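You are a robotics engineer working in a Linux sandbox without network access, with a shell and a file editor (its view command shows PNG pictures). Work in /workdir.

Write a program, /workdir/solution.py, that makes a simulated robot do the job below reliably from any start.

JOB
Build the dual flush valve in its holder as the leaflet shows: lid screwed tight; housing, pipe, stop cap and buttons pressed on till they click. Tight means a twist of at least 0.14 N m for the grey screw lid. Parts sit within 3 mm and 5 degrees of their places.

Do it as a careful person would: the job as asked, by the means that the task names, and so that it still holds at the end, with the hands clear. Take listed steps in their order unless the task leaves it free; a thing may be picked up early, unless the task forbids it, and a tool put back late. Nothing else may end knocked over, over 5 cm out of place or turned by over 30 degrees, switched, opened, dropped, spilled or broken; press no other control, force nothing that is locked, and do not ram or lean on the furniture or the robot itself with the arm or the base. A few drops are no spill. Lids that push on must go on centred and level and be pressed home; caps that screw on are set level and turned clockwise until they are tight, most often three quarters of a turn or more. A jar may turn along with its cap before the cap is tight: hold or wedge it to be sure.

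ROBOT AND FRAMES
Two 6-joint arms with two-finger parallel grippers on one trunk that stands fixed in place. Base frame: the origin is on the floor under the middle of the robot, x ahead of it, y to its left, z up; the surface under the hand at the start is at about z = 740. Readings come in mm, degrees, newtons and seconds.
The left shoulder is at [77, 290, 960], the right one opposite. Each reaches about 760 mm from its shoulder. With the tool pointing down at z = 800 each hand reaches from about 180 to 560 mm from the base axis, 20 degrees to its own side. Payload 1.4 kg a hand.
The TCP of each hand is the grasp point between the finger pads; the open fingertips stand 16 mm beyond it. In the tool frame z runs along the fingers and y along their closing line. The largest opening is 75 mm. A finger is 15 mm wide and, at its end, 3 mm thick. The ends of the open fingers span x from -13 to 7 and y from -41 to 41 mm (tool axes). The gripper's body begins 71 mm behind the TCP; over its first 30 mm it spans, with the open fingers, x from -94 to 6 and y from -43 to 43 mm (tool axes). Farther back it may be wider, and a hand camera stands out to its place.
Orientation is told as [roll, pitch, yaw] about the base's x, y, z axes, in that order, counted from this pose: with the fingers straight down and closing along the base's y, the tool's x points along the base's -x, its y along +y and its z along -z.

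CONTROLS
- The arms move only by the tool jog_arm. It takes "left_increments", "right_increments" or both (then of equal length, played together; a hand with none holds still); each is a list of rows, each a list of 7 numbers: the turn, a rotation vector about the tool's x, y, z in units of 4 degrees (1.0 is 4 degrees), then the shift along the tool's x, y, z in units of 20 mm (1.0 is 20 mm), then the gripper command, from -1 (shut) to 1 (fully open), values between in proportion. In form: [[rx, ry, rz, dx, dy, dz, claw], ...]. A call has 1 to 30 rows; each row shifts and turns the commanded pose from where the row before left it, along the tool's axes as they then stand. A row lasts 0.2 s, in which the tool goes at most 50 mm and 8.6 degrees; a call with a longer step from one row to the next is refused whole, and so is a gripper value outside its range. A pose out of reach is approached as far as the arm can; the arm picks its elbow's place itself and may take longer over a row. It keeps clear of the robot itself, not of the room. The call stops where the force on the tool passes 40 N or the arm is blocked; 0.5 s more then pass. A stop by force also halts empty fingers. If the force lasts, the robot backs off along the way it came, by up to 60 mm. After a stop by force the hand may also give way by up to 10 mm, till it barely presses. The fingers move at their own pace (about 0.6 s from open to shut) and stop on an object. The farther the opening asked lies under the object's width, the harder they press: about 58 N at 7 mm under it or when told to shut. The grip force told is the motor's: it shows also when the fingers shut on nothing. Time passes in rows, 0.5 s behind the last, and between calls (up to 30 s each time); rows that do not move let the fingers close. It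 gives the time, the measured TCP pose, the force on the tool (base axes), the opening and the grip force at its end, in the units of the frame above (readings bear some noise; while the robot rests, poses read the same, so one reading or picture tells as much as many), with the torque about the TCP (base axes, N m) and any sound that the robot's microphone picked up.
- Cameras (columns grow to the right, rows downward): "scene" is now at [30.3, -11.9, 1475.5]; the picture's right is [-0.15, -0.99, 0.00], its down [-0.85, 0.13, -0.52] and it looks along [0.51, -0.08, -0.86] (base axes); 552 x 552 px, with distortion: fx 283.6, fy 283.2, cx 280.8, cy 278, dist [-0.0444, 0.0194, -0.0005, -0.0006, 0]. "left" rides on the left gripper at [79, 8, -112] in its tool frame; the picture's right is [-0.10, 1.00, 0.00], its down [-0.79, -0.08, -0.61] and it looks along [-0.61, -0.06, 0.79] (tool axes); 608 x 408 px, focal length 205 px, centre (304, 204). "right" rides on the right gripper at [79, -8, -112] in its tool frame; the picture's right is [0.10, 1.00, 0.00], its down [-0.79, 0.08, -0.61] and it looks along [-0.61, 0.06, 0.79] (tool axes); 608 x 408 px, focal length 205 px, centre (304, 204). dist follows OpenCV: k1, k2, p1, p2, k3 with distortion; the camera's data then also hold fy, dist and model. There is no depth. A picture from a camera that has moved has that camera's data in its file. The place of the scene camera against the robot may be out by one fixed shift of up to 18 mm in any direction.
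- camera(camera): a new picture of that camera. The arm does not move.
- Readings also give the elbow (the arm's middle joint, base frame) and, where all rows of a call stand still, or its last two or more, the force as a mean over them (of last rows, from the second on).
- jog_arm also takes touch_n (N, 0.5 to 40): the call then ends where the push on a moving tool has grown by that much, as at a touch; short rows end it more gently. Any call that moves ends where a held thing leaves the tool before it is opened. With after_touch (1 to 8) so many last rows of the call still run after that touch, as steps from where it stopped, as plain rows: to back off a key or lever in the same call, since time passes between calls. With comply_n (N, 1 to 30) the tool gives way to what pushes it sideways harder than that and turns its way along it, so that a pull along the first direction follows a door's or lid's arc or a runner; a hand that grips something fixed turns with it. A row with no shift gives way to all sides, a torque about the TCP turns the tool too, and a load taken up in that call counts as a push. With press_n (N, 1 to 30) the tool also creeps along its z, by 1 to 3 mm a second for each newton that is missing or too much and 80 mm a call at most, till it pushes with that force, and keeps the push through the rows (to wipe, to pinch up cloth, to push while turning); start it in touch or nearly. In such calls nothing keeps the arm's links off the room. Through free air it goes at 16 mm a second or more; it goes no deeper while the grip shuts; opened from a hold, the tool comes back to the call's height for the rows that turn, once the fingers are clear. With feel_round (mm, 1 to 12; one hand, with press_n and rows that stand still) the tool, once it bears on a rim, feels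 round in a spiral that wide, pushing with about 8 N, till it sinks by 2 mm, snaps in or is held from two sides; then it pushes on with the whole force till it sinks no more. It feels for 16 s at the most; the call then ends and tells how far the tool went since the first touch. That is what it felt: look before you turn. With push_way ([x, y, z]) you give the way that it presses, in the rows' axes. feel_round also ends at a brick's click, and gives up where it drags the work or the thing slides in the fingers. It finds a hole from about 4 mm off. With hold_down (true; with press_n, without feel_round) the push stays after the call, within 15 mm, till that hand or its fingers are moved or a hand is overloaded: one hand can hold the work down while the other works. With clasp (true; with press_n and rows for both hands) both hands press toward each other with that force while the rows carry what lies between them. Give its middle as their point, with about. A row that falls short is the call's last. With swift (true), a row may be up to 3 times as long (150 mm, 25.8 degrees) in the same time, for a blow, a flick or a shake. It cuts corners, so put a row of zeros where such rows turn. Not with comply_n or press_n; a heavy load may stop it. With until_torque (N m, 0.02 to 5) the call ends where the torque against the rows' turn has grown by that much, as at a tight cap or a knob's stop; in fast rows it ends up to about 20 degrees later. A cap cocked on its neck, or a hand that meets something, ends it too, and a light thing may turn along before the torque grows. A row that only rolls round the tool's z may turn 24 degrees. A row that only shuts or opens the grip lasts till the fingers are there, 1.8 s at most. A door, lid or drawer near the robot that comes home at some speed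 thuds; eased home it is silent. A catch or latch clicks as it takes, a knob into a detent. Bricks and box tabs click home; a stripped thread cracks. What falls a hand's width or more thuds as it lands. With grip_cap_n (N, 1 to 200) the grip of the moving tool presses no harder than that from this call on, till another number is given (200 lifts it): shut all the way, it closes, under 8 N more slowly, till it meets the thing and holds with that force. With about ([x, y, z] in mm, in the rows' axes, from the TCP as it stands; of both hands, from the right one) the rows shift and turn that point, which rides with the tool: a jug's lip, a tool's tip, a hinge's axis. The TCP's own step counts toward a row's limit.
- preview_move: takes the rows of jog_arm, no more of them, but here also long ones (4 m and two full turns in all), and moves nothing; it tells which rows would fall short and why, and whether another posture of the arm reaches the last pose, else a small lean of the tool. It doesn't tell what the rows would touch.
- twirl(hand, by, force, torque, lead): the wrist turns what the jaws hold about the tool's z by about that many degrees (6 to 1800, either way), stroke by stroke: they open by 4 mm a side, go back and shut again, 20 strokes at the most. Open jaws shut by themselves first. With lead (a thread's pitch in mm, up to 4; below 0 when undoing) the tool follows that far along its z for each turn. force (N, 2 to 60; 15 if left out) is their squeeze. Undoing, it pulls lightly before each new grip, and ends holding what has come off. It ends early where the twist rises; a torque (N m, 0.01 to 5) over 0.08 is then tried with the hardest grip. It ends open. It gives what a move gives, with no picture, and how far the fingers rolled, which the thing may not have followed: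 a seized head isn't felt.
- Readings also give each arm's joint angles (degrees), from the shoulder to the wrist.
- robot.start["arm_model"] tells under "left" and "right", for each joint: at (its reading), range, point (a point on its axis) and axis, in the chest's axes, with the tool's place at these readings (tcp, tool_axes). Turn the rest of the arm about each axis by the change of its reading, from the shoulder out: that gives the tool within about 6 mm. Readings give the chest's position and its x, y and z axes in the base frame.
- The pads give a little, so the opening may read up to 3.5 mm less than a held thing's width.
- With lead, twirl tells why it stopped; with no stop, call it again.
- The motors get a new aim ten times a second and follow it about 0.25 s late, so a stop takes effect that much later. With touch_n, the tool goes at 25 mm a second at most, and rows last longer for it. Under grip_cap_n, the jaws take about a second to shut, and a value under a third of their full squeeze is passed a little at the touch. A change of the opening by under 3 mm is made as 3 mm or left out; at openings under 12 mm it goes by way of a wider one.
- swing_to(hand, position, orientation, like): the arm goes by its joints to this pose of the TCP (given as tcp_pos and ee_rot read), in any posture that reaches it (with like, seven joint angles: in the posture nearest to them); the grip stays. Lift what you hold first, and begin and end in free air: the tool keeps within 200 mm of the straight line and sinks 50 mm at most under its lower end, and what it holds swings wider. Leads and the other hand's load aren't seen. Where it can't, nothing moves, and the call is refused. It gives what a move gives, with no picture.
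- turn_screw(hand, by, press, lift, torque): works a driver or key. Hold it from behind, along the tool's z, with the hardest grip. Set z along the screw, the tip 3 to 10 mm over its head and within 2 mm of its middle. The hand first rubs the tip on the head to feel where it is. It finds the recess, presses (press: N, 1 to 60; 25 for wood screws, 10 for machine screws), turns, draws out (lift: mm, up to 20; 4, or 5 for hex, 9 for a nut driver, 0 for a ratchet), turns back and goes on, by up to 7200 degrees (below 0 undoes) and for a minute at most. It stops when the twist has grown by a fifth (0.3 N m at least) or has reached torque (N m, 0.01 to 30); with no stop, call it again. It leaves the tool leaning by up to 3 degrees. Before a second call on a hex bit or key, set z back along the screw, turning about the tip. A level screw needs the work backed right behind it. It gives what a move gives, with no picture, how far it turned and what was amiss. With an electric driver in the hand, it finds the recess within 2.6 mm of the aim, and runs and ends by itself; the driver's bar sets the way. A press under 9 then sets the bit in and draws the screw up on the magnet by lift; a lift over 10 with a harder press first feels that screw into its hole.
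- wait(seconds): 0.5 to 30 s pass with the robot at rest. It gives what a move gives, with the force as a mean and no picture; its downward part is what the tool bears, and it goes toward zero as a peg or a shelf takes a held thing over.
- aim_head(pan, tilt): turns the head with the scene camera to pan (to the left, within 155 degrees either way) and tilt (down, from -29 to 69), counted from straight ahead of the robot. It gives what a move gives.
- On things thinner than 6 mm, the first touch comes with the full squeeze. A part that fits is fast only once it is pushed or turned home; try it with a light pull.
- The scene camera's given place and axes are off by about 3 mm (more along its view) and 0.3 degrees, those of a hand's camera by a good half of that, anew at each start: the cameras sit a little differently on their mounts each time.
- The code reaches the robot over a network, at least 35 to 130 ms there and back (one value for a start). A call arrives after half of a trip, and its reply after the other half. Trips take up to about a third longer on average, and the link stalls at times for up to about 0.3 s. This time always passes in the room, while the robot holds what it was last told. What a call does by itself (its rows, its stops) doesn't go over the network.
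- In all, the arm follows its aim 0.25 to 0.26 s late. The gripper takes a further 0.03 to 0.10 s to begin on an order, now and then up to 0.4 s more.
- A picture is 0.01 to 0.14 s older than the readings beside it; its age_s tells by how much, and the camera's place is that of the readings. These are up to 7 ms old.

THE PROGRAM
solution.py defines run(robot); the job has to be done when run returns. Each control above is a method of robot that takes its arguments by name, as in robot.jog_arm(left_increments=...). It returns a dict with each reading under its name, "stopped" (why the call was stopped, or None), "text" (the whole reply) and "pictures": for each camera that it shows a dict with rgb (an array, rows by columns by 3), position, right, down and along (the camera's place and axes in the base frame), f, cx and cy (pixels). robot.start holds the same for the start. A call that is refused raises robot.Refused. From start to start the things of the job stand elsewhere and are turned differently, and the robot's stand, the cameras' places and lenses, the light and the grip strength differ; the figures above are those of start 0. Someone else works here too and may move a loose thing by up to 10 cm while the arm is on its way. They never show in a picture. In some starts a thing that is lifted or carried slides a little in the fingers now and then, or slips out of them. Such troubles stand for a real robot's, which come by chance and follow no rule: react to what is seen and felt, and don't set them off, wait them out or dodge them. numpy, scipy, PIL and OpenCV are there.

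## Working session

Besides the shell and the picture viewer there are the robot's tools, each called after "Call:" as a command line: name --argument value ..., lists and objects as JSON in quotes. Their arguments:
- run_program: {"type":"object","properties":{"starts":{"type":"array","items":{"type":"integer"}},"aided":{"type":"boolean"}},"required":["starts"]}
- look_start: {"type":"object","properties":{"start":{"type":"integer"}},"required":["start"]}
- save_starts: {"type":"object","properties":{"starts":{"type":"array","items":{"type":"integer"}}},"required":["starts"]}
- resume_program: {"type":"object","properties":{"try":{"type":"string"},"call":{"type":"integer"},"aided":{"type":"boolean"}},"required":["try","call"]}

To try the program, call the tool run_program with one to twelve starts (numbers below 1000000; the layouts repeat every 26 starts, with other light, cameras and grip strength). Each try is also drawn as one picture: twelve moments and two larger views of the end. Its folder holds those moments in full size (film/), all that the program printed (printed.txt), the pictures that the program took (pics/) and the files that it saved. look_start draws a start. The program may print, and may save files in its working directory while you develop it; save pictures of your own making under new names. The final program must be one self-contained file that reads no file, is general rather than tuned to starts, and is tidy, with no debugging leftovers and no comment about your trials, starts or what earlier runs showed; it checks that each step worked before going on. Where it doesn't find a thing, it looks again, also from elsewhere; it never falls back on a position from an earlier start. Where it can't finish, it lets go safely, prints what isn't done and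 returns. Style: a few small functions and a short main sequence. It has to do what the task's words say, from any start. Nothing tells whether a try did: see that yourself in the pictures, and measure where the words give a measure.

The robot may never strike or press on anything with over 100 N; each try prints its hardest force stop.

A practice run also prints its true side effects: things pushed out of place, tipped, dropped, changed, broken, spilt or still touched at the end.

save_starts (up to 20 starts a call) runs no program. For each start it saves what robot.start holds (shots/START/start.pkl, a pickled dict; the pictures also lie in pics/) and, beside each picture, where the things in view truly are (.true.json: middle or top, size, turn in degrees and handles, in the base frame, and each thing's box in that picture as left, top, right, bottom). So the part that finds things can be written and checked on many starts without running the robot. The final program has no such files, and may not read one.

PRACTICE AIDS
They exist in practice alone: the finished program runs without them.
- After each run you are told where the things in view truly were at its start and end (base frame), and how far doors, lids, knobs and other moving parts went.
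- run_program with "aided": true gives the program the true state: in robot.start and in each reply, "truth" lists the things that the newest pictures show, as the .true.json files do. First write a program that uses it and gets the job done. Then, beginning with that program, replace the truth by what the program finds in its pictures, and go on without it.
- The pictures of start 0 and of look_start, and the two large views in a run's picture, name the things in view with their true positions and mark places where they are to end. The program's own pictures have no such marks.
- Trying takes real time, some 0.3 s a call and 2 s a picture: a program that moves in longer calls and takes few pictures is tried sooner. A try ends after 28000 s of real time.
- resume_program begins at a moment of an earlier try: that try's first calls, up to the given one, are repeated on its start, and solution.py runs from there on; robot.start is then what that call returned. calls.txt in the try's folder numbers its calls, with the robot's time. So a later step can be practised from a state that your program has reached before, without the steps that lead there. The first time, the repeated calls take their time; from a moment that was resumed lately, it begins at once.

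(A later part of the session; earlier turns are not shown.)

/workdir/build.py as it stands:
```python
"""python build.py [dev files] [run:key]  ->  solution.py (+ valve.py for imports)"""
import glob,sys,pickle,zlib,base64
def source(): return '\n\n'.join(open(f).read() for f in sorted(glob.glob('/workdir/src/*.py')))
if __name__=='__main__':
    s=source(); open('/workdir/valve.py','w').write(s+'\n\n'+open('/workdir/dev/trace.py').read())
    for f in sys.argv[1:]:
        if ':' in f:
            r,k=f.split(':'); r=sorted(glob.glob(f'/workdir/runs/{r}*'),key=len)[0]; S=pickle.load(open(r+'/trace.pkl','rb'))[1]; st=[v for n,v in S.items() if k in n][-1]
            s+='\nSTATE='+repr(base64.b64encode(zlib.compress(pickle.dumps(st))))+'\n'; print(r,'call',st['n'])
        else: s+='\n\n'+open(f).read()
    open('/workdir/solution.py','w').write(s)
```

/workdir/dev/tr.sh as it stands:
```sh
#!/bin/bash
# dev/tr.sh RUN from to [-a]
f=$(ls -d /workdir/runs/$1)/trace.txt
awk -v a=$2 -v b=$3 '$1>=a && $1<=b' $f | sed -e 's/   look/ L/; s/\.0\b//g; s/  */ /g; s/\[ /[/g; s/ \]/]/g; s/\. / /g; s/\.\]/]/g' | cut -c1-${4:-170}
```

Call:
run_program --starts '[1,4,5,8,13,15,17,23]' --aided true

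```text
start 1: the program ran to its end; ended at 1409 s after 591 calls; force stops 0; side effects: none; picture: runs/024_start1/film.png
truly, at the start (base frame, mm): valve seat middle [452.0, 195.0, 798.0], turned -3.0 degrees; red seal washer middle [470.0, -266.0, 758.0], turned -69.0 degrees; grey lift tube middle [251.0, -317.0, 788.0], turned -35.0 degrees; blue float middle [608.0, -276.0, 755.0], turned -168.0 degrees; steel ring weight middle [360.0, 96.0, 744.0], turned -9.0 degrees; green float middle [554.0, -79.0, 754.0], turned 122.0 degrees; white valve housing middle [578.0, 27.0, 768.0], turned -18.0 degrees; black overflow pipe middle [510.0, -372.0, 808.0], turned -69.0 degrees; yellow stop cap middle [404.0, -179.0, 747.0], turned 63.0 degrees; grey screw lid middle [515.0, 375.0, 751.0], turned -56.0 degrees; large flush button middle [619.0, 263.0, 748.0], turned 71.0 degrees; small flush button middle [368.0, -64.0, 748.0], turned 121.0 degrees; peg board middle [491.0, -320.0, 757.0], turned -69.0 degrees
truly, at the end (base frame, mm): valve seat middle [447.0, -53.0, 806.0], turned -89.0 degrees; red seal washer middle [447.0, -49.0, 780.0], turned -157.0 degrees; grey lift tube middle [447.0, -50.0, 830.0], turned -111.0 degrees; green float middle [446.0, -2.0, 820.0], turned 92.0 degrees; white valve housing middle [447.0, -50.0, 828.0], turned -96.0 degrees; black overflow pipe middle [517.0, -363.0, 808.0], turned -55.0 degrees; yellow stop cap middle [446.0, -2.0, 862.0], turned 155.0 degrees; grey screw lid middle [515.0, 375.0, 751.0], turned -56.0 degrees; large flush button middle [619.0, 263.0, 748.0], turned 71.0 degrees; small flush button middle [368.0, -64.0, 748.0], turned 121.0 degrees; peg board middle [499.0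, -312.0, 757.0], turned -71.0 degrees; valve carton middle [852.0, -550.0, 790.0], turned -96.0 degrees; valve leaflet middle [782.0, -58.0, 873.0], turned -97.0 degrees
236 Trying again: the housing is not where it was.
267 Trying again: the housing is not where it was.
446 Trying again: the overflow pipe is not where it was.
470 Trying again: the overflow pipe is not where it was.
504 Trying again: the overflow pipe is not where it was.
542 Trying again: the overflow pipe is not where it was.
565 Trying again: the overflow pipe is not where it was.
588 Trying again: the overflow pipe is not where it was.
591 Stopped: the overflow pipe could not be mounted.
591 Not done: overflow pipe, screw lid, small button, large button
1515 s 192 pics 267 cpu

start 4: the program ran to its end; ended at 475 s after 221 calls; force stops 0; side effects: none; picture: runs/024_start4/film.png
truly, at the start (base frame, mm): valve seat middle [348.0, 242.0, 798.0], turned 42.0 degrees; red seal washer middle [496.0, -124.0, 758.0], turned -76.0 degrees; grey lift tube middle [545.0, -29.0, 788.0], turned 41.0 degrees; blue float middle [508.0, 72.0, 755.0], turned -166.0 degrees; steel ring weight middle [395.0, -137.0, 744.0], turned 7.0 degrees; green float middle [333.0, -284.0, 754.0], turned 112.0 degrees; white valve housing middle [649.0, 245.0, 768.0], turned -141.0 degrees; black overflow pipe middle [523.0, -234.0, 808.0], turned -76.0 degrees; yellow stop cap middle [422.0, -243.0, 747.0], turned -19.0 degrees; grey screw lid middle [290.0, -148.0, 751.0], turned 168.0 degrees; large flush button middle [245.0, 129.0, 748.0], turned 13.0 degrees; small flush button middle [326.0, -23.0, 748.0], turned -68.0 degrees; peg board middle [510.0, -181.0, 757.0], turned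 -76.0 degrees
truly, at the end (base frame, mm): valve seat middle [257.0, 6.0, 798.0], turned 75.0 degrees; red seal washer middle [256.0, 3.0, 772.0], turned 92.0 degrees; grey lift tube middle [545.0, -29.0, 788.0], turned 41.0 degrees; blue float middle [508.0, 72.0, 755.0], turned -166.0 degrees; steel ring weight middle [395.0, -137.0, 744.0], turned 7.0 degrees; green float middle [333.0, -284.0, 754.0], turned 112.0 degrees; white valve housing middle [649.0, 245.0, 768.0], turned -141.0 degrees; black overflow pipe middle [523.0, -234.0, 808.0], turned -76.0 degrees; yellow stop cap middle [422.0, -243.0, 747.0], turned -19.0 degrees; grey screw lid middle [290.0, -148.0, 751.0], turned 168.0 degrees; large flush button middle [245.0, 129.0, 748.0], turned 13.0 degrees; small flush button middle [326.0, -23.0, 748.0], turned -68.0 degrees; peg board middle [510.0, -181.0, 757.0], turned -76.0 degrees
152 Trying again: stopped in row 5 (right hand): the held thing left the tool; the commanded pose is now the measured one.
183 Trying again: stopped in row 3 (right hand): the arm was blocked (arm near the robot's body); the commanded pose is now the measured one.
189 Trying again: the seal washer is not where it was.
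199 Trying again: the seal washer is not where it was.
206 Trying again: the seal washer is not where it was.
218 Trying again: the seal washer is not where it was.
221 Stopped: the seal washer could not be mounted.
221 Not done: seal washer, lift tube, blue float, ring weight, housing, green float, stop cap, overflow pipe, screw lid, small button, large button
544 s 49 pics 68 cpu

start 5: the program ran to its end; ended at 1094 s after 510 calls; force stops 0; side effects: none; picture: runs/024_start5/film.png
truly, at the start (base frame, mm): valve seat middle [627.0, 8.0, 798.0], turned 43.0 degrees; red seal washer middle [498.0, -369.0, 758.0], turned -92.0 degrees; grey lift tube middle [424.0, -288.0, 788.0], turned 143.0 degrees; blue float middle [553.0, -283.0, 755.0], turned 105.0 degrees; steel ring weight middle [642.0, -316.0, 744.0], turned -114.0 degrees; green float middle [711.0, -458.0, 754.0], turned -179.0 degrees; white valve housing middle [524.0, 211.0, 768.0], turned -13.0 degrees; black overflow pipe middle [493.0, -482.0, 808.0], turned -92.0 degrees; yellow stop cap middle [425.0, -452.0, 747.0], turned -141.0 degrees; grey screw lid middle [483.0, 16.0, 751.0], turned 104.0 degrees; large flush button middle [339.0, -7.0, 748.0], turned -8.0 degrees; small flush button middle [325.0, 61.0, 748.0], turned -145.0 degrees; peg board middle [495.0, -427.0, 757.0], turned -92.0 degrees
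truly, at the end (base frame, mm): valve seat middle [497.0, -153.0, 806.0], turned -89.0 degrees; grey lift tube middle [497.0, -149.0, 830.0], turned -19.0 degrees; green float middle [496.0, -102.0, 820.0], turned 142.0 degrees; white valve housing middle [497.0, -150.0, 828.0], turned -114.0 degrees; black overflow pipe middle [499.0, -488.0, 808.0], turned -115.0 degrees; yellow stop cap middle [496.0, -102.0, 862.0], turned 25.0 degrees; grey screw lid middle [483.0, 16.0, 751.0], turned 104.0 degrees; large flush button middle [339.0, -7.0, 748.0], turned -8.0 degrees; small flush button middle [325.0, 61.0, 748.0], turned -145.0 degrees; peg board middle [507.0, -434.0, 757.0], turned -99.0 degrees; valve carton middle [902.0, -650.0, 790.0], turned -96.0 degrees
262 Trying again: the housing is not where it was.
420 Trying again: the overflow pipe is not where it was.
427 Trying again: the overflow pipe is not where it was.
441 Trying again: the overflow pipe is not where it was.
480 Trying again: the overflow pipe is not where it was.
493 Trying again: the overflow pipe is not where it was.
507 Trying again: the overflow pipe is not where it was.
510 Stopped: the overflow pipe could not be mounted.
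510 Not done: overflow pipe, screw lid, small button, large button
1168 s 166 pics 169 cpu

start 8: the program ran to its end; ended at 893 s after 286 calls; force stops 0; side effects: none; picture: runs/024_start8/film.png
truly, at the start (base frame, mm): valve seat middle [397.0, -248.0, 798.0], turned -134.0 degrees; red seal washer middle [581.0, -407.0, 758.0], turned -97.0 degrees; grey lift tube middle [635.0, -230.0, 788.0], turned 51.0 degrees; blue float middle [587.0, -18.0, 755.0], turned 56.0 degrees; steel ring weight middle [493.0, -441.0, 744.0], turned 16.0 degrees; green float middle [404.0, -390.0, 754.0], turned -90.0 degrees; white valve housing middle [716.0, -9.0, 768.0], turned -54.0 degrees; black overflow pipe middle [567.0, -519.0, 808.0], turned -97.0 degrees; yellow stop cap middle [641.0, -333.0, 747.0], turned -54.0 degrees; grey screw lid middle [562.0, 178.0, 751.0], turned -65.0 degrees; large flush button middle [315.0, 20.0, 748.0], turned -72.0 degrees; small flush button middle [483.0, -41.0, 748.0], turned -80.0 degrees; peg board middle [573.0, -465.0, 757.0], turned -97.0 degrees
truly, at the end (base frame, mm): valve seat middle [497.0, -203.0, 806.0], turned -90.0 degrees; red seal washer middle [615.0, -410.0, 749.0], turned -81.0 degrees; grey lift tube middle [635.0, -230.0, 788.0], turned 51.0 degrees; blue float middle [587.0, -18.0, 755.0], turned 56.0 degrees; steel ring weight middle [493.0, -441.0, 744.0], turned 16.0 degrees; green float middle [404.0, -390.0, 754.0], turned -90.0 degrees; white valve housing middle [716.0, -9.0, 768.0], turned -54.0 degrees; black overflow pipe middle [566.0, -519.0, 808.0], turned -97.0 degrees; yellow stop cap middle [641.0, -333.0, 747.0], turned -54.0 degrees; grey screw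 lid middle [562.0, 178.0, 751.0], turned -65.0 degrees; large flush button middle [315.0, 20.0, 748.0], turned -72.0 degrees; small flush button middle [483.0, -41.0, 748.0], turned -80.0 degrees; peg board middle [573.0, -465.0, 757.0], turned -97.0 degrees
86 Trying again: stopped in row 6 (right hand): the held thing left the tool; the commanded pose is now the measured one.
129 Trying again: the seal washer was not found.
174 Trying again: the seal washer was not found.
219 Trying again: the seal washer was not found.
239 Trying again: the seal washer is not where it was.
283 Trying again: the seal washer was not found.
286 Stopped: the seal washer could not be mounted.
286 Not done: seal washer, lift tube, blue float, ring weight, housing, green float, stop cap, overflow pipe, screw lid, small button, large button
963 s 115 pics 355 cpu

start 13: the program ran to its end; ended at 1197 s after 474 calls; force stops 0; side effects: none; picture: runs/024_start13/film.png
truly, at the start (base frame, mm): valve seat middle [601.0, 120.0, 798.0], turned -120.0 degrees; red seal washer middle [506.0, -226.0, 758.0], turned -87.0 degrees; grey lift tube middle [622.0, -73.0, 755.0], turned -96.0 degrees; blue float middle [408.0, -249.0, 755.0], turned 176.0 degrees; steel ring weight middle [650.0, -261.0, 744.0], turned 164.0 degrees; green float middle [319.0, 2.0, 754.0], turned 84.0 degrees; white valve housing middle [396.0, 187.0, 768.0], turned -110.0 degrees; black overflow pipe middle [513.0, -339.0, 808.0], turned -87.0 degrees; yellow stop cap middle [600.0, -407.0, 747.0], turned 177.0 degrees; grey screw lid middle [406.0, 59.0, 751.0], turned 6.0 degrees; small flush button middle [481.0, 177.0, 748.0], turned 47.0 degrees; peg board middle [510.0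, -284.0, 757.0], turned -87.0 degrees
truly, at the end (base frame, mm): valve seat middle [497.0, -53.0, 806.0], turned -90.0 degrees; red seal washer middle [496.0, -51.0, 780.0], turned 92.0 degrees; grey lift tube middle [496.0, -51.0, 830.0], turned -28.0 degrees; blue float middle [497.0, -51.0, 825.0], turned -178.0 degrees; steel ring weight middle [497.0, -51.0, 845.0], turned -146.0 degrees; green float middle [319.0, 2.0, 754.0], turned 84.0 degrees; white valve housing middle [422.0, -418.0, 772.0], turned 112.0 degrees; black overflow pipe middle [511.0, -489.0, 808.0], turned -88.0 degrees; yellow stop cap middle [600.0, -407.0, 747.0], turned 177.0 degrees; grey screw lid middle [406.0, 59.0, 751.0], turned 6.0 degrees; large flush button middle [503.0, 323.0, 748.0], turned 140.0 degrees; small flush button middle [481.0, 177.0, 748.0], turned 47.0 degrees; valve leaflet middle [813.0, -11.0, 873.0], turned -97.0 degrees; peg board middle [510.0, -435.0, 757.0], turned -88.0 degrees
256 Trying again: the housing is not where it was.
320 Trying again: the housing is not where it was.
334 Trying again: the housing is not where it was.
379 Trying again: the housing was not found.
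425 Trying again: the housing was not found.
471 Trying again: the housing was not found.
474 Stopped: the housing could not be mounted.
474 Not done: housing, green float, stop cap, overflow pipe, screw lid, small button, large button
1389 s 153 pics 292 cpu

start 15: the program ran to its end; ended at 64 s after 23 calls; force stops 0; side effects: none; picture: runs/024_start15/film.png
truly, at the start (base frame, mm): valve seat middle [559.0, -239.0, 798.0], turned 24.0 degrees; red seal washer middle [364.0, -303.0, 758.0], turned -135.0 degrees; grey lift tube middle [326.0, -491.0, 788.0], turned 52.0 degrees; blue float middle [429.0, -355.0, 755.0], turned 131.0 degrees; steel ring weight middle [312.0, -36.0, 744.0], turned -104.0 degrees; green float middle [242.0, -121.0, 754.0], turned -58.0 degrees; white valve housing middle [476.0, 41.0, 768.0], turned 136.0 degrees; black overflow pipe middle [284.0, -383.0, 808.0], turned -135.0 degrees; yellow stop cap middle [316.0, -216.0, 747.0], turned 53.0 degrees; grey screw lid middle [673.0, 219.0, 751.0], turned -104.0 degrees; large flush button middle [722.0, -110.0, 748.0], turned 100.0 degrees; small flush button middle [544.0, -89.0, 748.0], turned -33.0 degrees; peg board middle [323.0, -344.0, 757.0], turned -135.0 degrees; valve leaflet middle [659.0, -397.0, 873.0], turned -135.0 degrees
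truly, at the end (base frame, mm): valve seat middle [559.0, -239.0, 798.0], turned 24.0 degrees; red seal washer middle [364.0, -303.0, 758.0], turned -135.0 degrees; grey lift tube middle [326.0, -491.0, 788.0], turned 52.0 degrees; blue float middle [429.0, -355.0, 755.0], turned 131.0 degrees; steel ring weight middle [312.0, -36.0, 744.0], turned -104.0 degrees; green float middle [242.0, -121.0, 754.0], turned -58.0 degrees; white valve housing middle [476.0, 41.0, 768.0], turned 136.0 degrees; black overflow pipe middle [284.0, -383.0, 808.0], turned -135.0 degrees; yellow stop cap middle [316.0, -216.0, 747.0], turned 53.0 degrees; grey screw lid middle [673.0, 219.0, 751.0], turned -104.0 degrees; large flush button middle [722.0, -110.0, 748.0], turned 100.0 degrees; small flush button middle [544.0, -89.0, 748.0], turned -33.0 degrees; peg board middle [323.0, -344.0, 757.0], turned -135.0 degrees; valve carton middle [355.0, -779.0, 790.0], turned -141.0 degrees
23 Stopped: the holder was not found.
23 Not done: valve seat, seal washer, lift tube, blue float, ring weight, housing, green float, stop cap, overflow pipe, screw lid, small button, large button
51 s 9 pics 6 cpu

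start 17: the program ran to its end; ended at 778 s after 334 calls; force stops 0; side effects: none; picture: runs/024_start17/film.png
truly, at the start (base frame, mm): valve seat middle [302.0, 1.0, 798.0], turned -55.0 degrees; red seal washer middle [492.0, -244.0, 758.0], turned -159.0 degrees; grey lift tube middle [516.0, 56.0, 755.0], turned -46.0 degrees; blue float middle [389.0, 74.0, 755.0], turned -109.0 degrees; steel ring weight middle [256.0, -229.0, 744.0], turned -64.0 degrees; green float middle [196.0, -424.0, 754.0], turned -113.0 degrees; white valve housing middle [661.0, -31.0, 768.0], turned -133.0 degrees; black overflow pipe middle [387.0, -286.0, 808.0], turned -159.0 degrees; grey screw lid middle [459.0, 221.0, 751.0], turned 135.0 degrees; large flush button middle [541.0, -93.0, 748.0], turned -163.0 degrees; small flush button middle [564.0, 210.0, 748.0], turned -124.0 degrees; peg board middle [438.0, -266.0, 757.0], turned -159.0 degrees; valve leaflet middle [703.0, -281.0, 873.0], turned -135.0 degrees
truly, at the end (base frame, mm): valve seat middle [420.0, -71.0, 806.0], turned -136.0 degrees; grey lift tube middle [422.0, -69.0, 830.0], turned 32.0 degrees; green float middle [196.0, -424.0, 754.0], turned -113.0 degrees; white valve housing middle [422.0, -69.0, 828.0], turned 135.0 degrees; black overflow pipe middle [387.0, -286.0, 808.0], turned -159.0 degrees; grey screw lid middle [459.0, 221.0, 751.0], turned 135.0 degrees; large flush button middle [541.0, -93.0, 748.0], turned -163.0 degrees; small flush button middle [564.0, 210.0, 748.0], turned -124.0 degrees; peg board middle [438.0, -266.0, 757.0], turned -159.0 degrees; valve leaflet middle [703.0, -281.0, 873.0], turned -135.0 degrees; valve carton middle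 [355.0, -709.0, 790.0], turned -141.0 degrees
126 Trying again: stopped in row 5 (left hand): the held thing left the tool; the commanded pose is now the measured one.
321 Trying again: there is no clear way for the arm.
324 Trying again: there is no clear way for the arm.
326 Trying again: there is no clear way for the arm.
328 Trying again: there is no clear way for the arm.
330 Trying again: there is no clear way for the arm.
332 Trying again: there is no clear way for the arm.
334 Stopped: the green float could not be mounted.
334 Not done: green float, stop cap, overflow pipe, screw lid, small button, large button
856 s 102 pics 136 cpu

start 23: the program ran to its end; ended at 1019 s after 329 calls; force stops 0; side effects: none; picture: runs/024_start23/film.png
truly, at the start (base frame, mm): valve seat middle [358.0, 588.0, 798.0], turned -159.0 degrees; red seal washer middle [478.0, 11.0, 758.0], turned -100.0 degrees; grey lift tube middle [328.0, 189.0, 788.0], turned -128.0 degrees; blue float middle [623.0, -73.0, 755.0], turned 88.0 degrees; steel ring weight middle [368.0, -110.0, 744.0], turned -75.0 degrees; green float middle [448.0, -201.0, 754.0], turned -96.0 degrees; white valve housing middle [446.0, 479.0, 768.0], turned -11.0 degrees; black overflow pipe middle [458.0, -101.0, 808.0], turned -100.0 degrees; yellow stop cap middle [295.0, 55.0, 747.0], turned 126.0 degrees; grey screw lid middle [665.0, 379.0, 751.0], turned -9.0 degrees; large flush button middle [715.0, 452.0, 748.0], turned 178.0 degrees; small flush button middle [538.0, 379.0, 748.0], turned 174.0 degrees; peg board middle [467.0, -47.0, 757.0], turned -100.0 degrees
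truly, at the end (base frame, mm): valve seat middle [447.0, 147.0, 806.0], turned -89.0 degrees; red seal washer middle [447.0, 150.0, 780.0], turned 98.0 degrees; grey lift tube middle [328.0, 189.0, 788.0], turned -128.0 degrees; blue float middle [623.0, -73.0, 755.0], turned 88.0 degrees; steel ring weight middle [368.0, -110.0, 744.0], turned -75.0 degrees; green float middle [448.0, -201.0, 754.0], turned -96.0 degrees; white valve housing middle [446.0, 479.0, 768.0], turned -11.0 degrees; black overflow pipe middle [457.0, -101.0, 808.0], turned -100.0 degrees; yellow stop cap middle [295.0, 55.0, 747.0], turned 126.0 degrees; grey screw lid middle [665.0, 379.0, 751.0], turned -9.0 degrees; large flush button middle [715.0, 452.0, 748.0], turned 178.0 degrees; small flush button middle [538.0, 379.0, 748.0], turned 174.0 degrees; valve leaflet middle [785.0, 112.0, 873.0], turned -85.0 degrees
61 Trying again: the valve seat is not where it was.
128 Trying again: the seal washer does not sit right.
142 Trying again: the fingers missed the seal washer.
188 Trying again: the seal washer was not found.
234 Trying again: the seal washer was not found.
280 Trying again: the seal washer was not found.
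326 Trying again: the seal washer was not found.
329 Stopped: the seal washer could not be mounted.
329 Not done: seal washer, lift tube, blue float, ring weight, housing, green float, stop cap, overflow pipe, screw lid, small button, large button
1044 s 125 pics 353 cpu
```

```bash
cd /workdir && cat > dev/st.sh <<'EOF'
#!/bin/bash
# dev/st.sh RUN : dips and wiggles per part
for d in /workdir/runs/$1_start*; do echo -n "-- ${d##*start}:"; grep -E " (dip|wiggle|press) |== state|stroke " $d/trace.txt | grep -v plan_stroke | sed -e 's/^[0-9]* p[0-9]* *//; s/  */ /g; s/\[ /[/; s/ \]/]/; s/== state \(valve \|seal \|lift \|stop \|overflow \|screw \)\?\([a-z]*\).*/| \2/; s/dip /d/; s/wiggle /w/; s/press .* True/P/; s/press .* False/p/; s/\. / /g; s/\.\]/]/; s/stroke \([-0-9.]*\).*/\1/' | tr '\n' ' ' | cut -c1-${2:-600}; echo; done
EOF
chmod +x dev/st.sh; dev/st.sh 024; dev/tr.sh 024_start5 410 442 150
```

```text
-- 1:| seat d[-0 -0.7 16.1] d[-1.3 0.8 11.3] w[-1.1 -0.1 -0.5] p | washer | tube d[-0.4 -0.4 40.7] d[-0.5 -0.7 39.6] p | blue d[-0.4 0.2 64.3] p | ring d[-1.8 0.1 30.8] | housing d[-1.2 0.2 2.6] w[-0.6 0 2] P | green d[0.2 0.3 56.7] d[-0.1 -1 59.2] w[-3.3 3.1 47.5] d[0 -0.7 58.1] d[0 -1.9 57.5] w[-2.8 1.4 51.3] w[-0.5 2.2 2.2] p | cap d[-0.1 0.5 7] d[-0.6 0.2 7.5] w[-1.4 -1.4 3.2] w[-0.7 -0.4 2.1] P | pipe 

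-- 13:| seat d[-0.7 0.5 15.9] d[-0.1 0.3 10.6] p | washer | tube d[1.2 0.6 41.6] d[0.8 0.5 41.8] w[-2.6 -2.7 33] p | blue d[-1.4 -1.7 61.7] p | ring d[-1.4 -0.7 32.2] | housing d[1.5 5.8 14.5] 

-- 15:
-- 17:| seat d[-0.7 -0.3 11.1] p | washer | tube d[-1.5 0.5 38.5] p | blue d[-1.5 -0.2 61.5] p | ring d[-0.7 -0.8 31.1] | housing d[0.1 -1.4 2.7] w[0.4 0.2 1.9] P | green 

-- 23:| seat d[-0.8 0.1 10.4] p | washer 

-- 4:| seat d[0 -0 12.9] d[0.9 -2.3 19.4] w[5.4 -3.9 20.2] d[1.1 -3.9 18.5] d[-0.4 1.9 9.5] p | washer 

-- 5:| seat d[-0.3 -0.3 11.7] p | washer | tube d[0 -0.5 41.3] d[-1.1 -0.8 38.7] p | blue d[-0.4 -0.2 64.8] d[-1.9 -0.1 61.1] p | ring d[-0.2 0.4 31.7] | housing d[-0.7 0.2 5.4] d[1.1 0.3 7.4] w[-2 -1.7 1.9] P | green d[0.9 -0.2 56.7] d[-0.1 -0.3 55.3] p | cap d[-0.1 0.3 6.4] d[-1 0.1 7.3] w[-0.5 -1.9 4.8] P | pipe 

-- 8:| seat d[-0.6 -0.2 12.2] p | washer 

410 p130 L stop cap 0.71 base 0.87 gap 15 off [-0 -2 4.9] err [-7 -3.5 0.3] true [496, -102, 866] 1 25.00
411 p130 slide [0.1 -1.1 1.9]
412 p130 said ['heard: snap']
413 p130 press [0.3 -1.3 1.6] True
416 p131 L stop cap 0.89 base 0.85 gap 25 off [0.1 -0.1 -0.8] err [-6.8 -1.6 -1.4] true [496, -102, 862] 0 25.00
418 p132 L stop cap 0.81 base 0.86 gap 25 off [0 -0 -0.7] err [-6.9 -1.6 -1.3] true [496, -102, 862] 0 25.00
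418 p132 == state overflow pipe
418 p132 plan overflow pipe right tilt 15 [0 0 81.8] False
420 p133 L overflow pipe 0.33 base None gap 37 err [-4.8 -1.4 -0.1] true [493, -482, 808] 0 -92.00
420 p133 PRINT Trying again: the overflow pipe is not where it was.
425 p134 L overflow pipe None base None gap 47 err [-1.5 -2 -8] true [493, -482, 808] 0 -92.00
425 p134 plan overflow pipe right tilt 15 [0 0 81.8] False
427 p135 L overflow pipe 0.33 base None gap 37 err [-1.5 -2 -8] true [493, -482, 808] 0 -92.00
427 p135 PRINT Trying again: the overflow pipe is not where it was.
439 p139 plan overflow pipe right tilt 15 [0 0 81.8] False
441 p140 L overflow pipe 0.37 base None gap 37 err [-5.4 -1.9 -0.2] true [499, -488, 808] 0 -112.00
441 p140 PRINT Trying again: the overflow pipe is not where it was.
```

```bash
cd /workdir && n=$(grep "== state green" runs/024_start1/trace.txt | cut -d' ' -f1); dev/tr.sh 024_start1 $((n+14)) $((n+110)) 125 | grep -v "said" | grep -B1 -A1 -E "dip|wiggle" | grep -v "^--"
```

```text
337 p104 L green float 0.74 base 0.88 gap 28 off [0.4 0.1 60.8] err [-12 12.9 -0.3] true [447, -3, 880] 1 92.00
338 p104 dip [0.2 0.3 56.7]
339 p105 L green float 0.84 base 0.84 gap 28 off [0.1 0.4 56.8] err [-12.2 13.1 -0.3] true [447, -3, 876] 1 92.00
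349 p107 L green float 0.75 base 0.83 gap 28 off [0.2 -0.6 61.1] err [-12.3 13.2 -0.1] true [447, -4, 880] 1 92.00
350 p107 dip [-0.1 -1 59.2]
351 p108 L green float 0.70 base 0.86 gap 28 off [0.1 -1 59.4] err [-12.4 12.9 0.2] true [447, -4, 878] 2 92.00
352 p108 wiggle [-3.3 3.1 47.5]
353 p109 L green float 0.89 base 0.62 gap 28 off [-2.7 3.4 47.2] err [-11.9 13.2 -0.1] true [444, 0, 866] 2 92.00
373 p112 L green float 0.72 base 0.84 gap 28 off [-0.1 -1.2 60.5] err [-11.9 12.6 -0.6] true [446, -4, 880] 1 92.00
374 p112 dip [0 -0.7 58.1]
375 p113 L green float 0.74 base 0.85 gap 28 off [-0.5 -1.1 57.9] err [-11.2 12.7 -0.2] true [445, -4, 877] 1 92.00
385 p116 L green float 0.76 base 0.86 gap 28 JUMP 3.57 off [0.4 -2.7 62.6] err [-11.6 13.2 0.4] true [446, -4, 881] 1 92.00
386 p116 dip [0 -1.9 57.5]
387 p117 L green float 0.75 base 0.87 gap 28 off [0.1 -1.9 58] err [-11.9 12.9 -0.2] true [446, -3, 877] 1 92.00
388 p117 wiggle [-2.8 1.4 51.3]
389 p118 L green float 0.85 base 0.69 gap 28 off [-2.2 1.8 51.7] err [-11.1 14.5 1.6] true [443, -3, 869] 8 92.00
390 p118 slide [-0.1 1.1 4.1]
391 p118 wiggle [-0.5 2.2 2.2]
393 p118 press [-1.1 0.8 3.6] False
421 p127 L stop cap 0.81 base None gap 15 off [0.1 0.1 9.9] err [-12.6 11.7 -0.9] true [447, -2, 872] 0 155.00
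422 p127 dip [-0.1 0.5 7]
423 p128 L stop cap 0.70 base None gap 15 off [-0.1 0.4 6.7] err [-11.8 12 -1.2] true [446, -2, 869] 1 155.00
```

```bash
cd /workdir && python build.py && python dev/show.py 024_start5 133 135 140 -r
```

```text
(no output)
```

View /workdir/v/a.png

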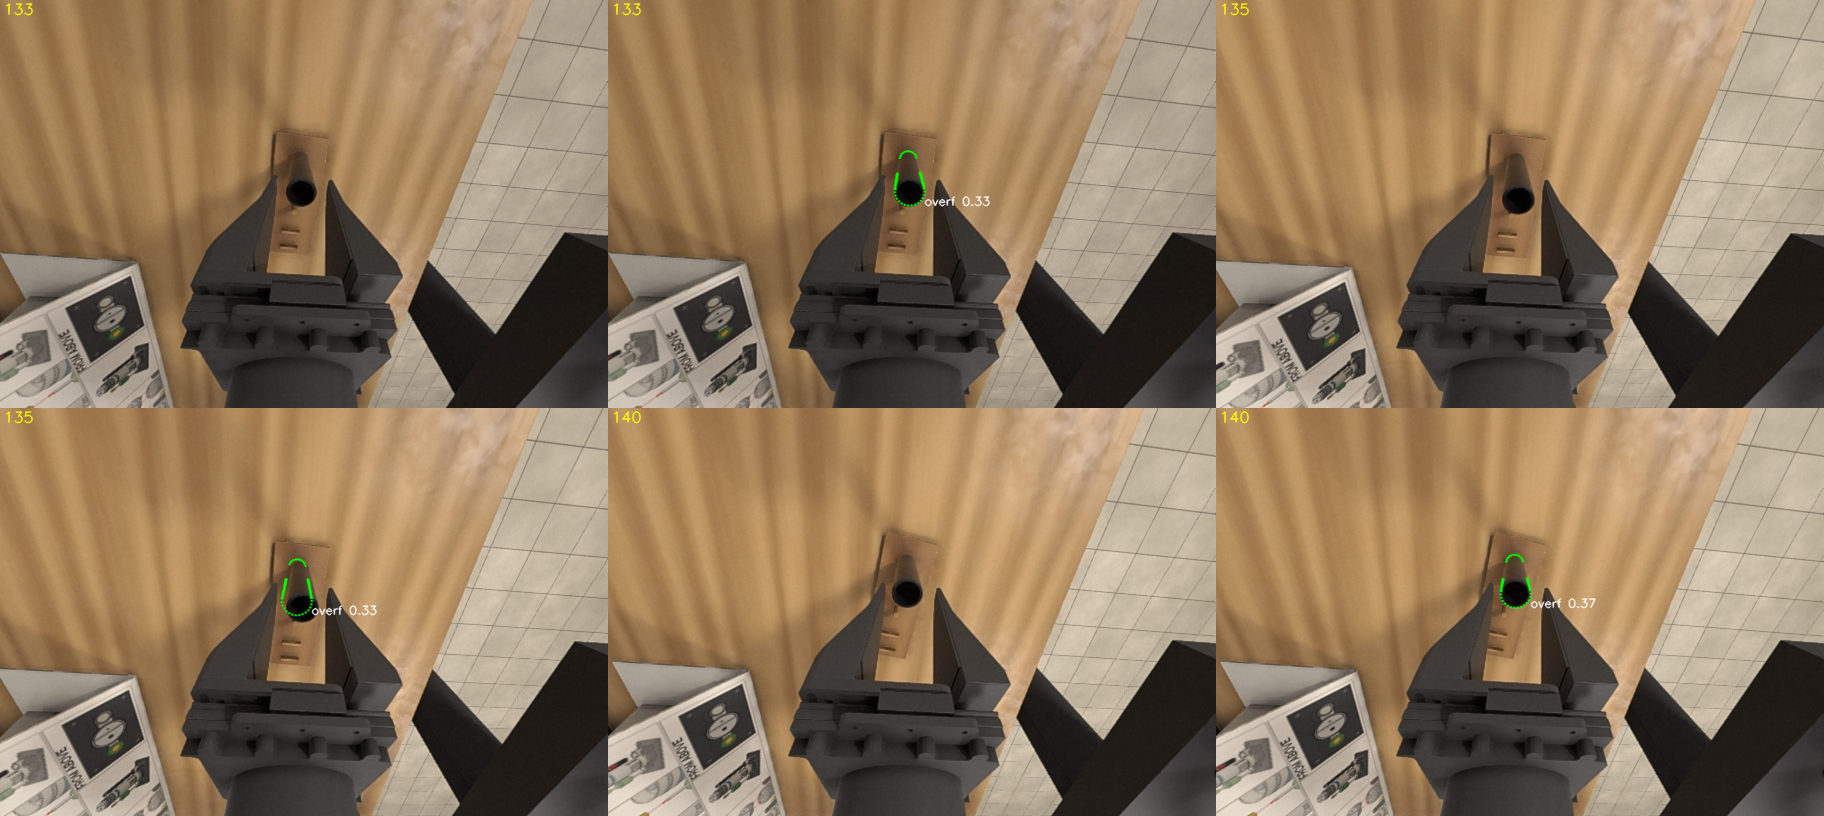

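```bash
cd /workdir && dev/tr.sh 024_start1 226 270 140 | grep -v settle; echo; dev/tr.sh 024_start5 250 263 140| grep -v settle; echo; dev/tr.sh 024_start13 243 336 140| grep -v settle
```

```text
226 p74 L housing 0.62 base 0.84 gap 56 err [-13.2 11.4 0.3] true [310, 18, 804] 90 20.00
229 p75 L housing 0.63 base 0.84 gap 56 off [-1.7 1.8 126.8] err [-10.7 12.1 -4.1] true [445, -48, 958] 1 -90.00
232 p76 L housing 0.63 base 0.83 gap 56 off [-0.8 -0.9 113.3] err [-10.9 12.6 -4.6] true [446, -51, 945] 1 -91.00
233 p76 slide [-0.6 -1.1 22.2]
236 p77 L housing 0.44 base 0.63 gap 56 off [-0.1 0.7 14.8] err [-10.9 11.8 -4.1] true [447, -49, 846] 1 -91.00
236 p77 PRINT Trying again: the housing is not where it was.
239 p77 slide [-0.9 0.6 121.7]
242 p78 L housing 0.60 base None gap 56 err [2.6 9.9 -0] true [423, -488, 796] 89 -124.00
248 p78 plan housing right tilt 38 [0 0 79.2] False
250 p79 L housing 0.65 base None gap 73 JUMP 3.03 err [2 12.6 0.1] true [428, -490, 769] 90 -171.00
252 p80 L housing 0.56 base None gap 73 err [2 12.6 0] true [428, -490, 769] 90 -171.00
255 p81 L housing 0.55 base None gap 73 err [2.1 12.4 0] true [428, -490, 769] 90 -171.00
258 p82 L housing 0.64 base None gap 56 err [2.2 13.1 -0.3] true [429, -490, 805] 90 -164.00
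261 p83 L housing 0.63 base 0.83 gap 56 off [-0.6 -2.5 125] err [-9.8 12.3 1.1] true [446, -52, 951] 1 -92.00
263 p84 L housing 0.62 base 0.86 gap 56 off [-1.1 -0.7 111.5] err [-10.7 12.2 0.6] true [446, -50, 938] 0 -93.00
264 p84 slide [0.6 -1.9 22.7]
267 p85 L housing 0.45 base 0.61 gap 56 off [0.3 -0.9 13.7] err [-10.5 12 0.8] true [447, -51, 840] 0 -92.00
267 p85 PRINT Trying again: the housing is not where it was.
270 p85 slide [-1.1 -1 122.2]

252 p85 L housing 0.62 base 0.81 gap 73 err [-6.1 -2 -0.1] true [348, -166, 769] 90 -160.00
254 p86 L housing 0.62 base 0.80 gap 73 err [-6.1 -1.9 0.1] true [348, -166, 769] 90 -160.00
256 p87 L housing 0.65 base 0.80 gap 73 err [-6.1 -1.9 0.2] true [348, -166, 769] 90 -160.00
259 p88 L housing 0.59 base 0.81 gap 57 err [-6.4 -1.6 0.5] true [351, -167, 803] 90 -165.00
262 p89 L housing 0.11 base None gap 58 off [-2.3 -2.2 123.1] err [-19.3 -21.9 -3.4] true [508, -132, 954] 40 -131.00
262 p89 PRINT Trying again: the housing is not where it was.

244 p77 L housing 0.53 base None gap 73 err [8.7 -1.5 0.6] true [396, 187, 768] 90 -110.00
247 p78 L housing 0.55 base None gap 56 err [9.5 -0.8 -0.6] true [393, 185, 798] 89 22.00
250 p79 L housing 0.58 base 0.77 gap 56 off [1.4 -3 123.3] err [7.2 -0.3 0.9] true [499, -53, 950] 0 -90.00
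253 p80 L housing 0.58 base 0.83 gap 56 off [-0.8 0.1 110] err [8 -0.9 0.6] true [496, -50, 937] 0 -89.00
254 p80 slide [0.6 0.9 25.5]
256 p81 L housing 0.38 base 0.63 gap 56 off [1.4 2.4 14.9] err [7.3 -0.7 0.6] true [498, -48, 842] 1 -89.00
256 p81 PRINT Trying again: the housing is not where it was.
259 p81 slide [1.3 1.5 120.5]
262 p82 L housing 0.54 base 0.51 gap 56 err [5.7 -1 0.5] true [437, -462, 805] 90 -79.00
267 p82 plan housing right tilt 38 [0 0 79.2] False
269 p83 L housing 0.47 base 0.48 gap 73 err [6.4 -2.1 -0.2] true [441, -461, 769] 90 119.00
271 p84 L housing 0.54 base 0.60 gap 73 err [5.8 -2.2 0] true [441, -461, 769] 90 119.00
273 p85 L housing 0.54 base 0.54 gap 73 err [5.6 -2.3 0.2] true [441, -461, 769] 90 119.00
276 p86 L housing 0.59 base 0.47 gap 56 err [4.9 -1.8 0.6] true [443, -463, 807] 90 123.00
279 p87 L housing 0.65 base 0.77 gap 56 off [2.6 0.4 130.2] err [7.8 -1.1 1.6] true [499, -50, 956] 1 -88.00
281 p88 L housing 0.65 base 0.78 gap 56 off [1.9 -0.6 114.5] err [7.4 -0.2 0.9] true [499, -52, 941] 1 -87.00
282 p88 slide [0.7 1.1 24.1]
284 p89 L housing 0.53 base 0.68 gap 56 off [0.5 -0.1 12.8] err [8 -0.7 1.3] true [497, -51, 839] 1 -87.00
291 p90 L housing 0.54 base 0.74 gap 56 off [-0.1 -0.3 8.4] err [7.5 -0.4 0.9] true [497, -51, 835] 0 -88.00
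298 p91 L housing 0.57 base 0.71 gap 56 JUMP 10.46 off [1.3 -9.2 6.3] err [7.8 -4.6 -2.4] true [498, -51, 836] 1 -88.00
308 p92 L housing 0.55 base 0.72 gap 56 off [1.4 2.3 15.5] err [7 -3.7 -2] true [499, -46, 845] 6 -88.00
309 p92 dip [1.5 5.8 14.5]
310 p93 L housing 0.38 base 0.60 gap 56 off [2 5.8 15.3] err [7.9 -2.8 -2.2] true [499, -45, 845] 5 -87.00
320 p94 L housing 0.32 base 0.67 gap 56 off [-2.1 0.5 7.4] err [8.2 -3.1 -1.1] true [495, -48, 836] 2 -88.00
320 p94 PRINT Trying again: the housing is not where it was.
323 p94 slide [-6.3 -7.3 91.9]
326 p95 L housing 0.54 base 0.46 gap 56 err [6.6 -1.3 1.3] true [426, -462, 780] 86 30.00
332 p95 plan housing right tilt 38 [0 0 79.2] False
334 p96 L housing 0.10 base 0.42 gap 73 err [23.9 -46.8 -2.8] true [422, -418, 772] 95 112.00
334 p96 PRINT Trying again: the housing is not where it was.
```

```bash
cd /workdir && ls && wc -l src/*.py
```

```text
build.py
dev
lay.py
mont.py
pics
runs
shots
solution.py
src
start0
v
valve.py
  262 src/a_geometry.py
   69 src/b_parts.py
   79 src/c_kinematics.py
  111 src/d_filter.py
  179 src/e_arm.py
  187 src/f_vision.py
  151 src/g_world.py
  162 src/h_paths.py
  139 src/i_plans.py
  246 src/j_handling.py
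  116 src/k_job.py
 1701 total
```

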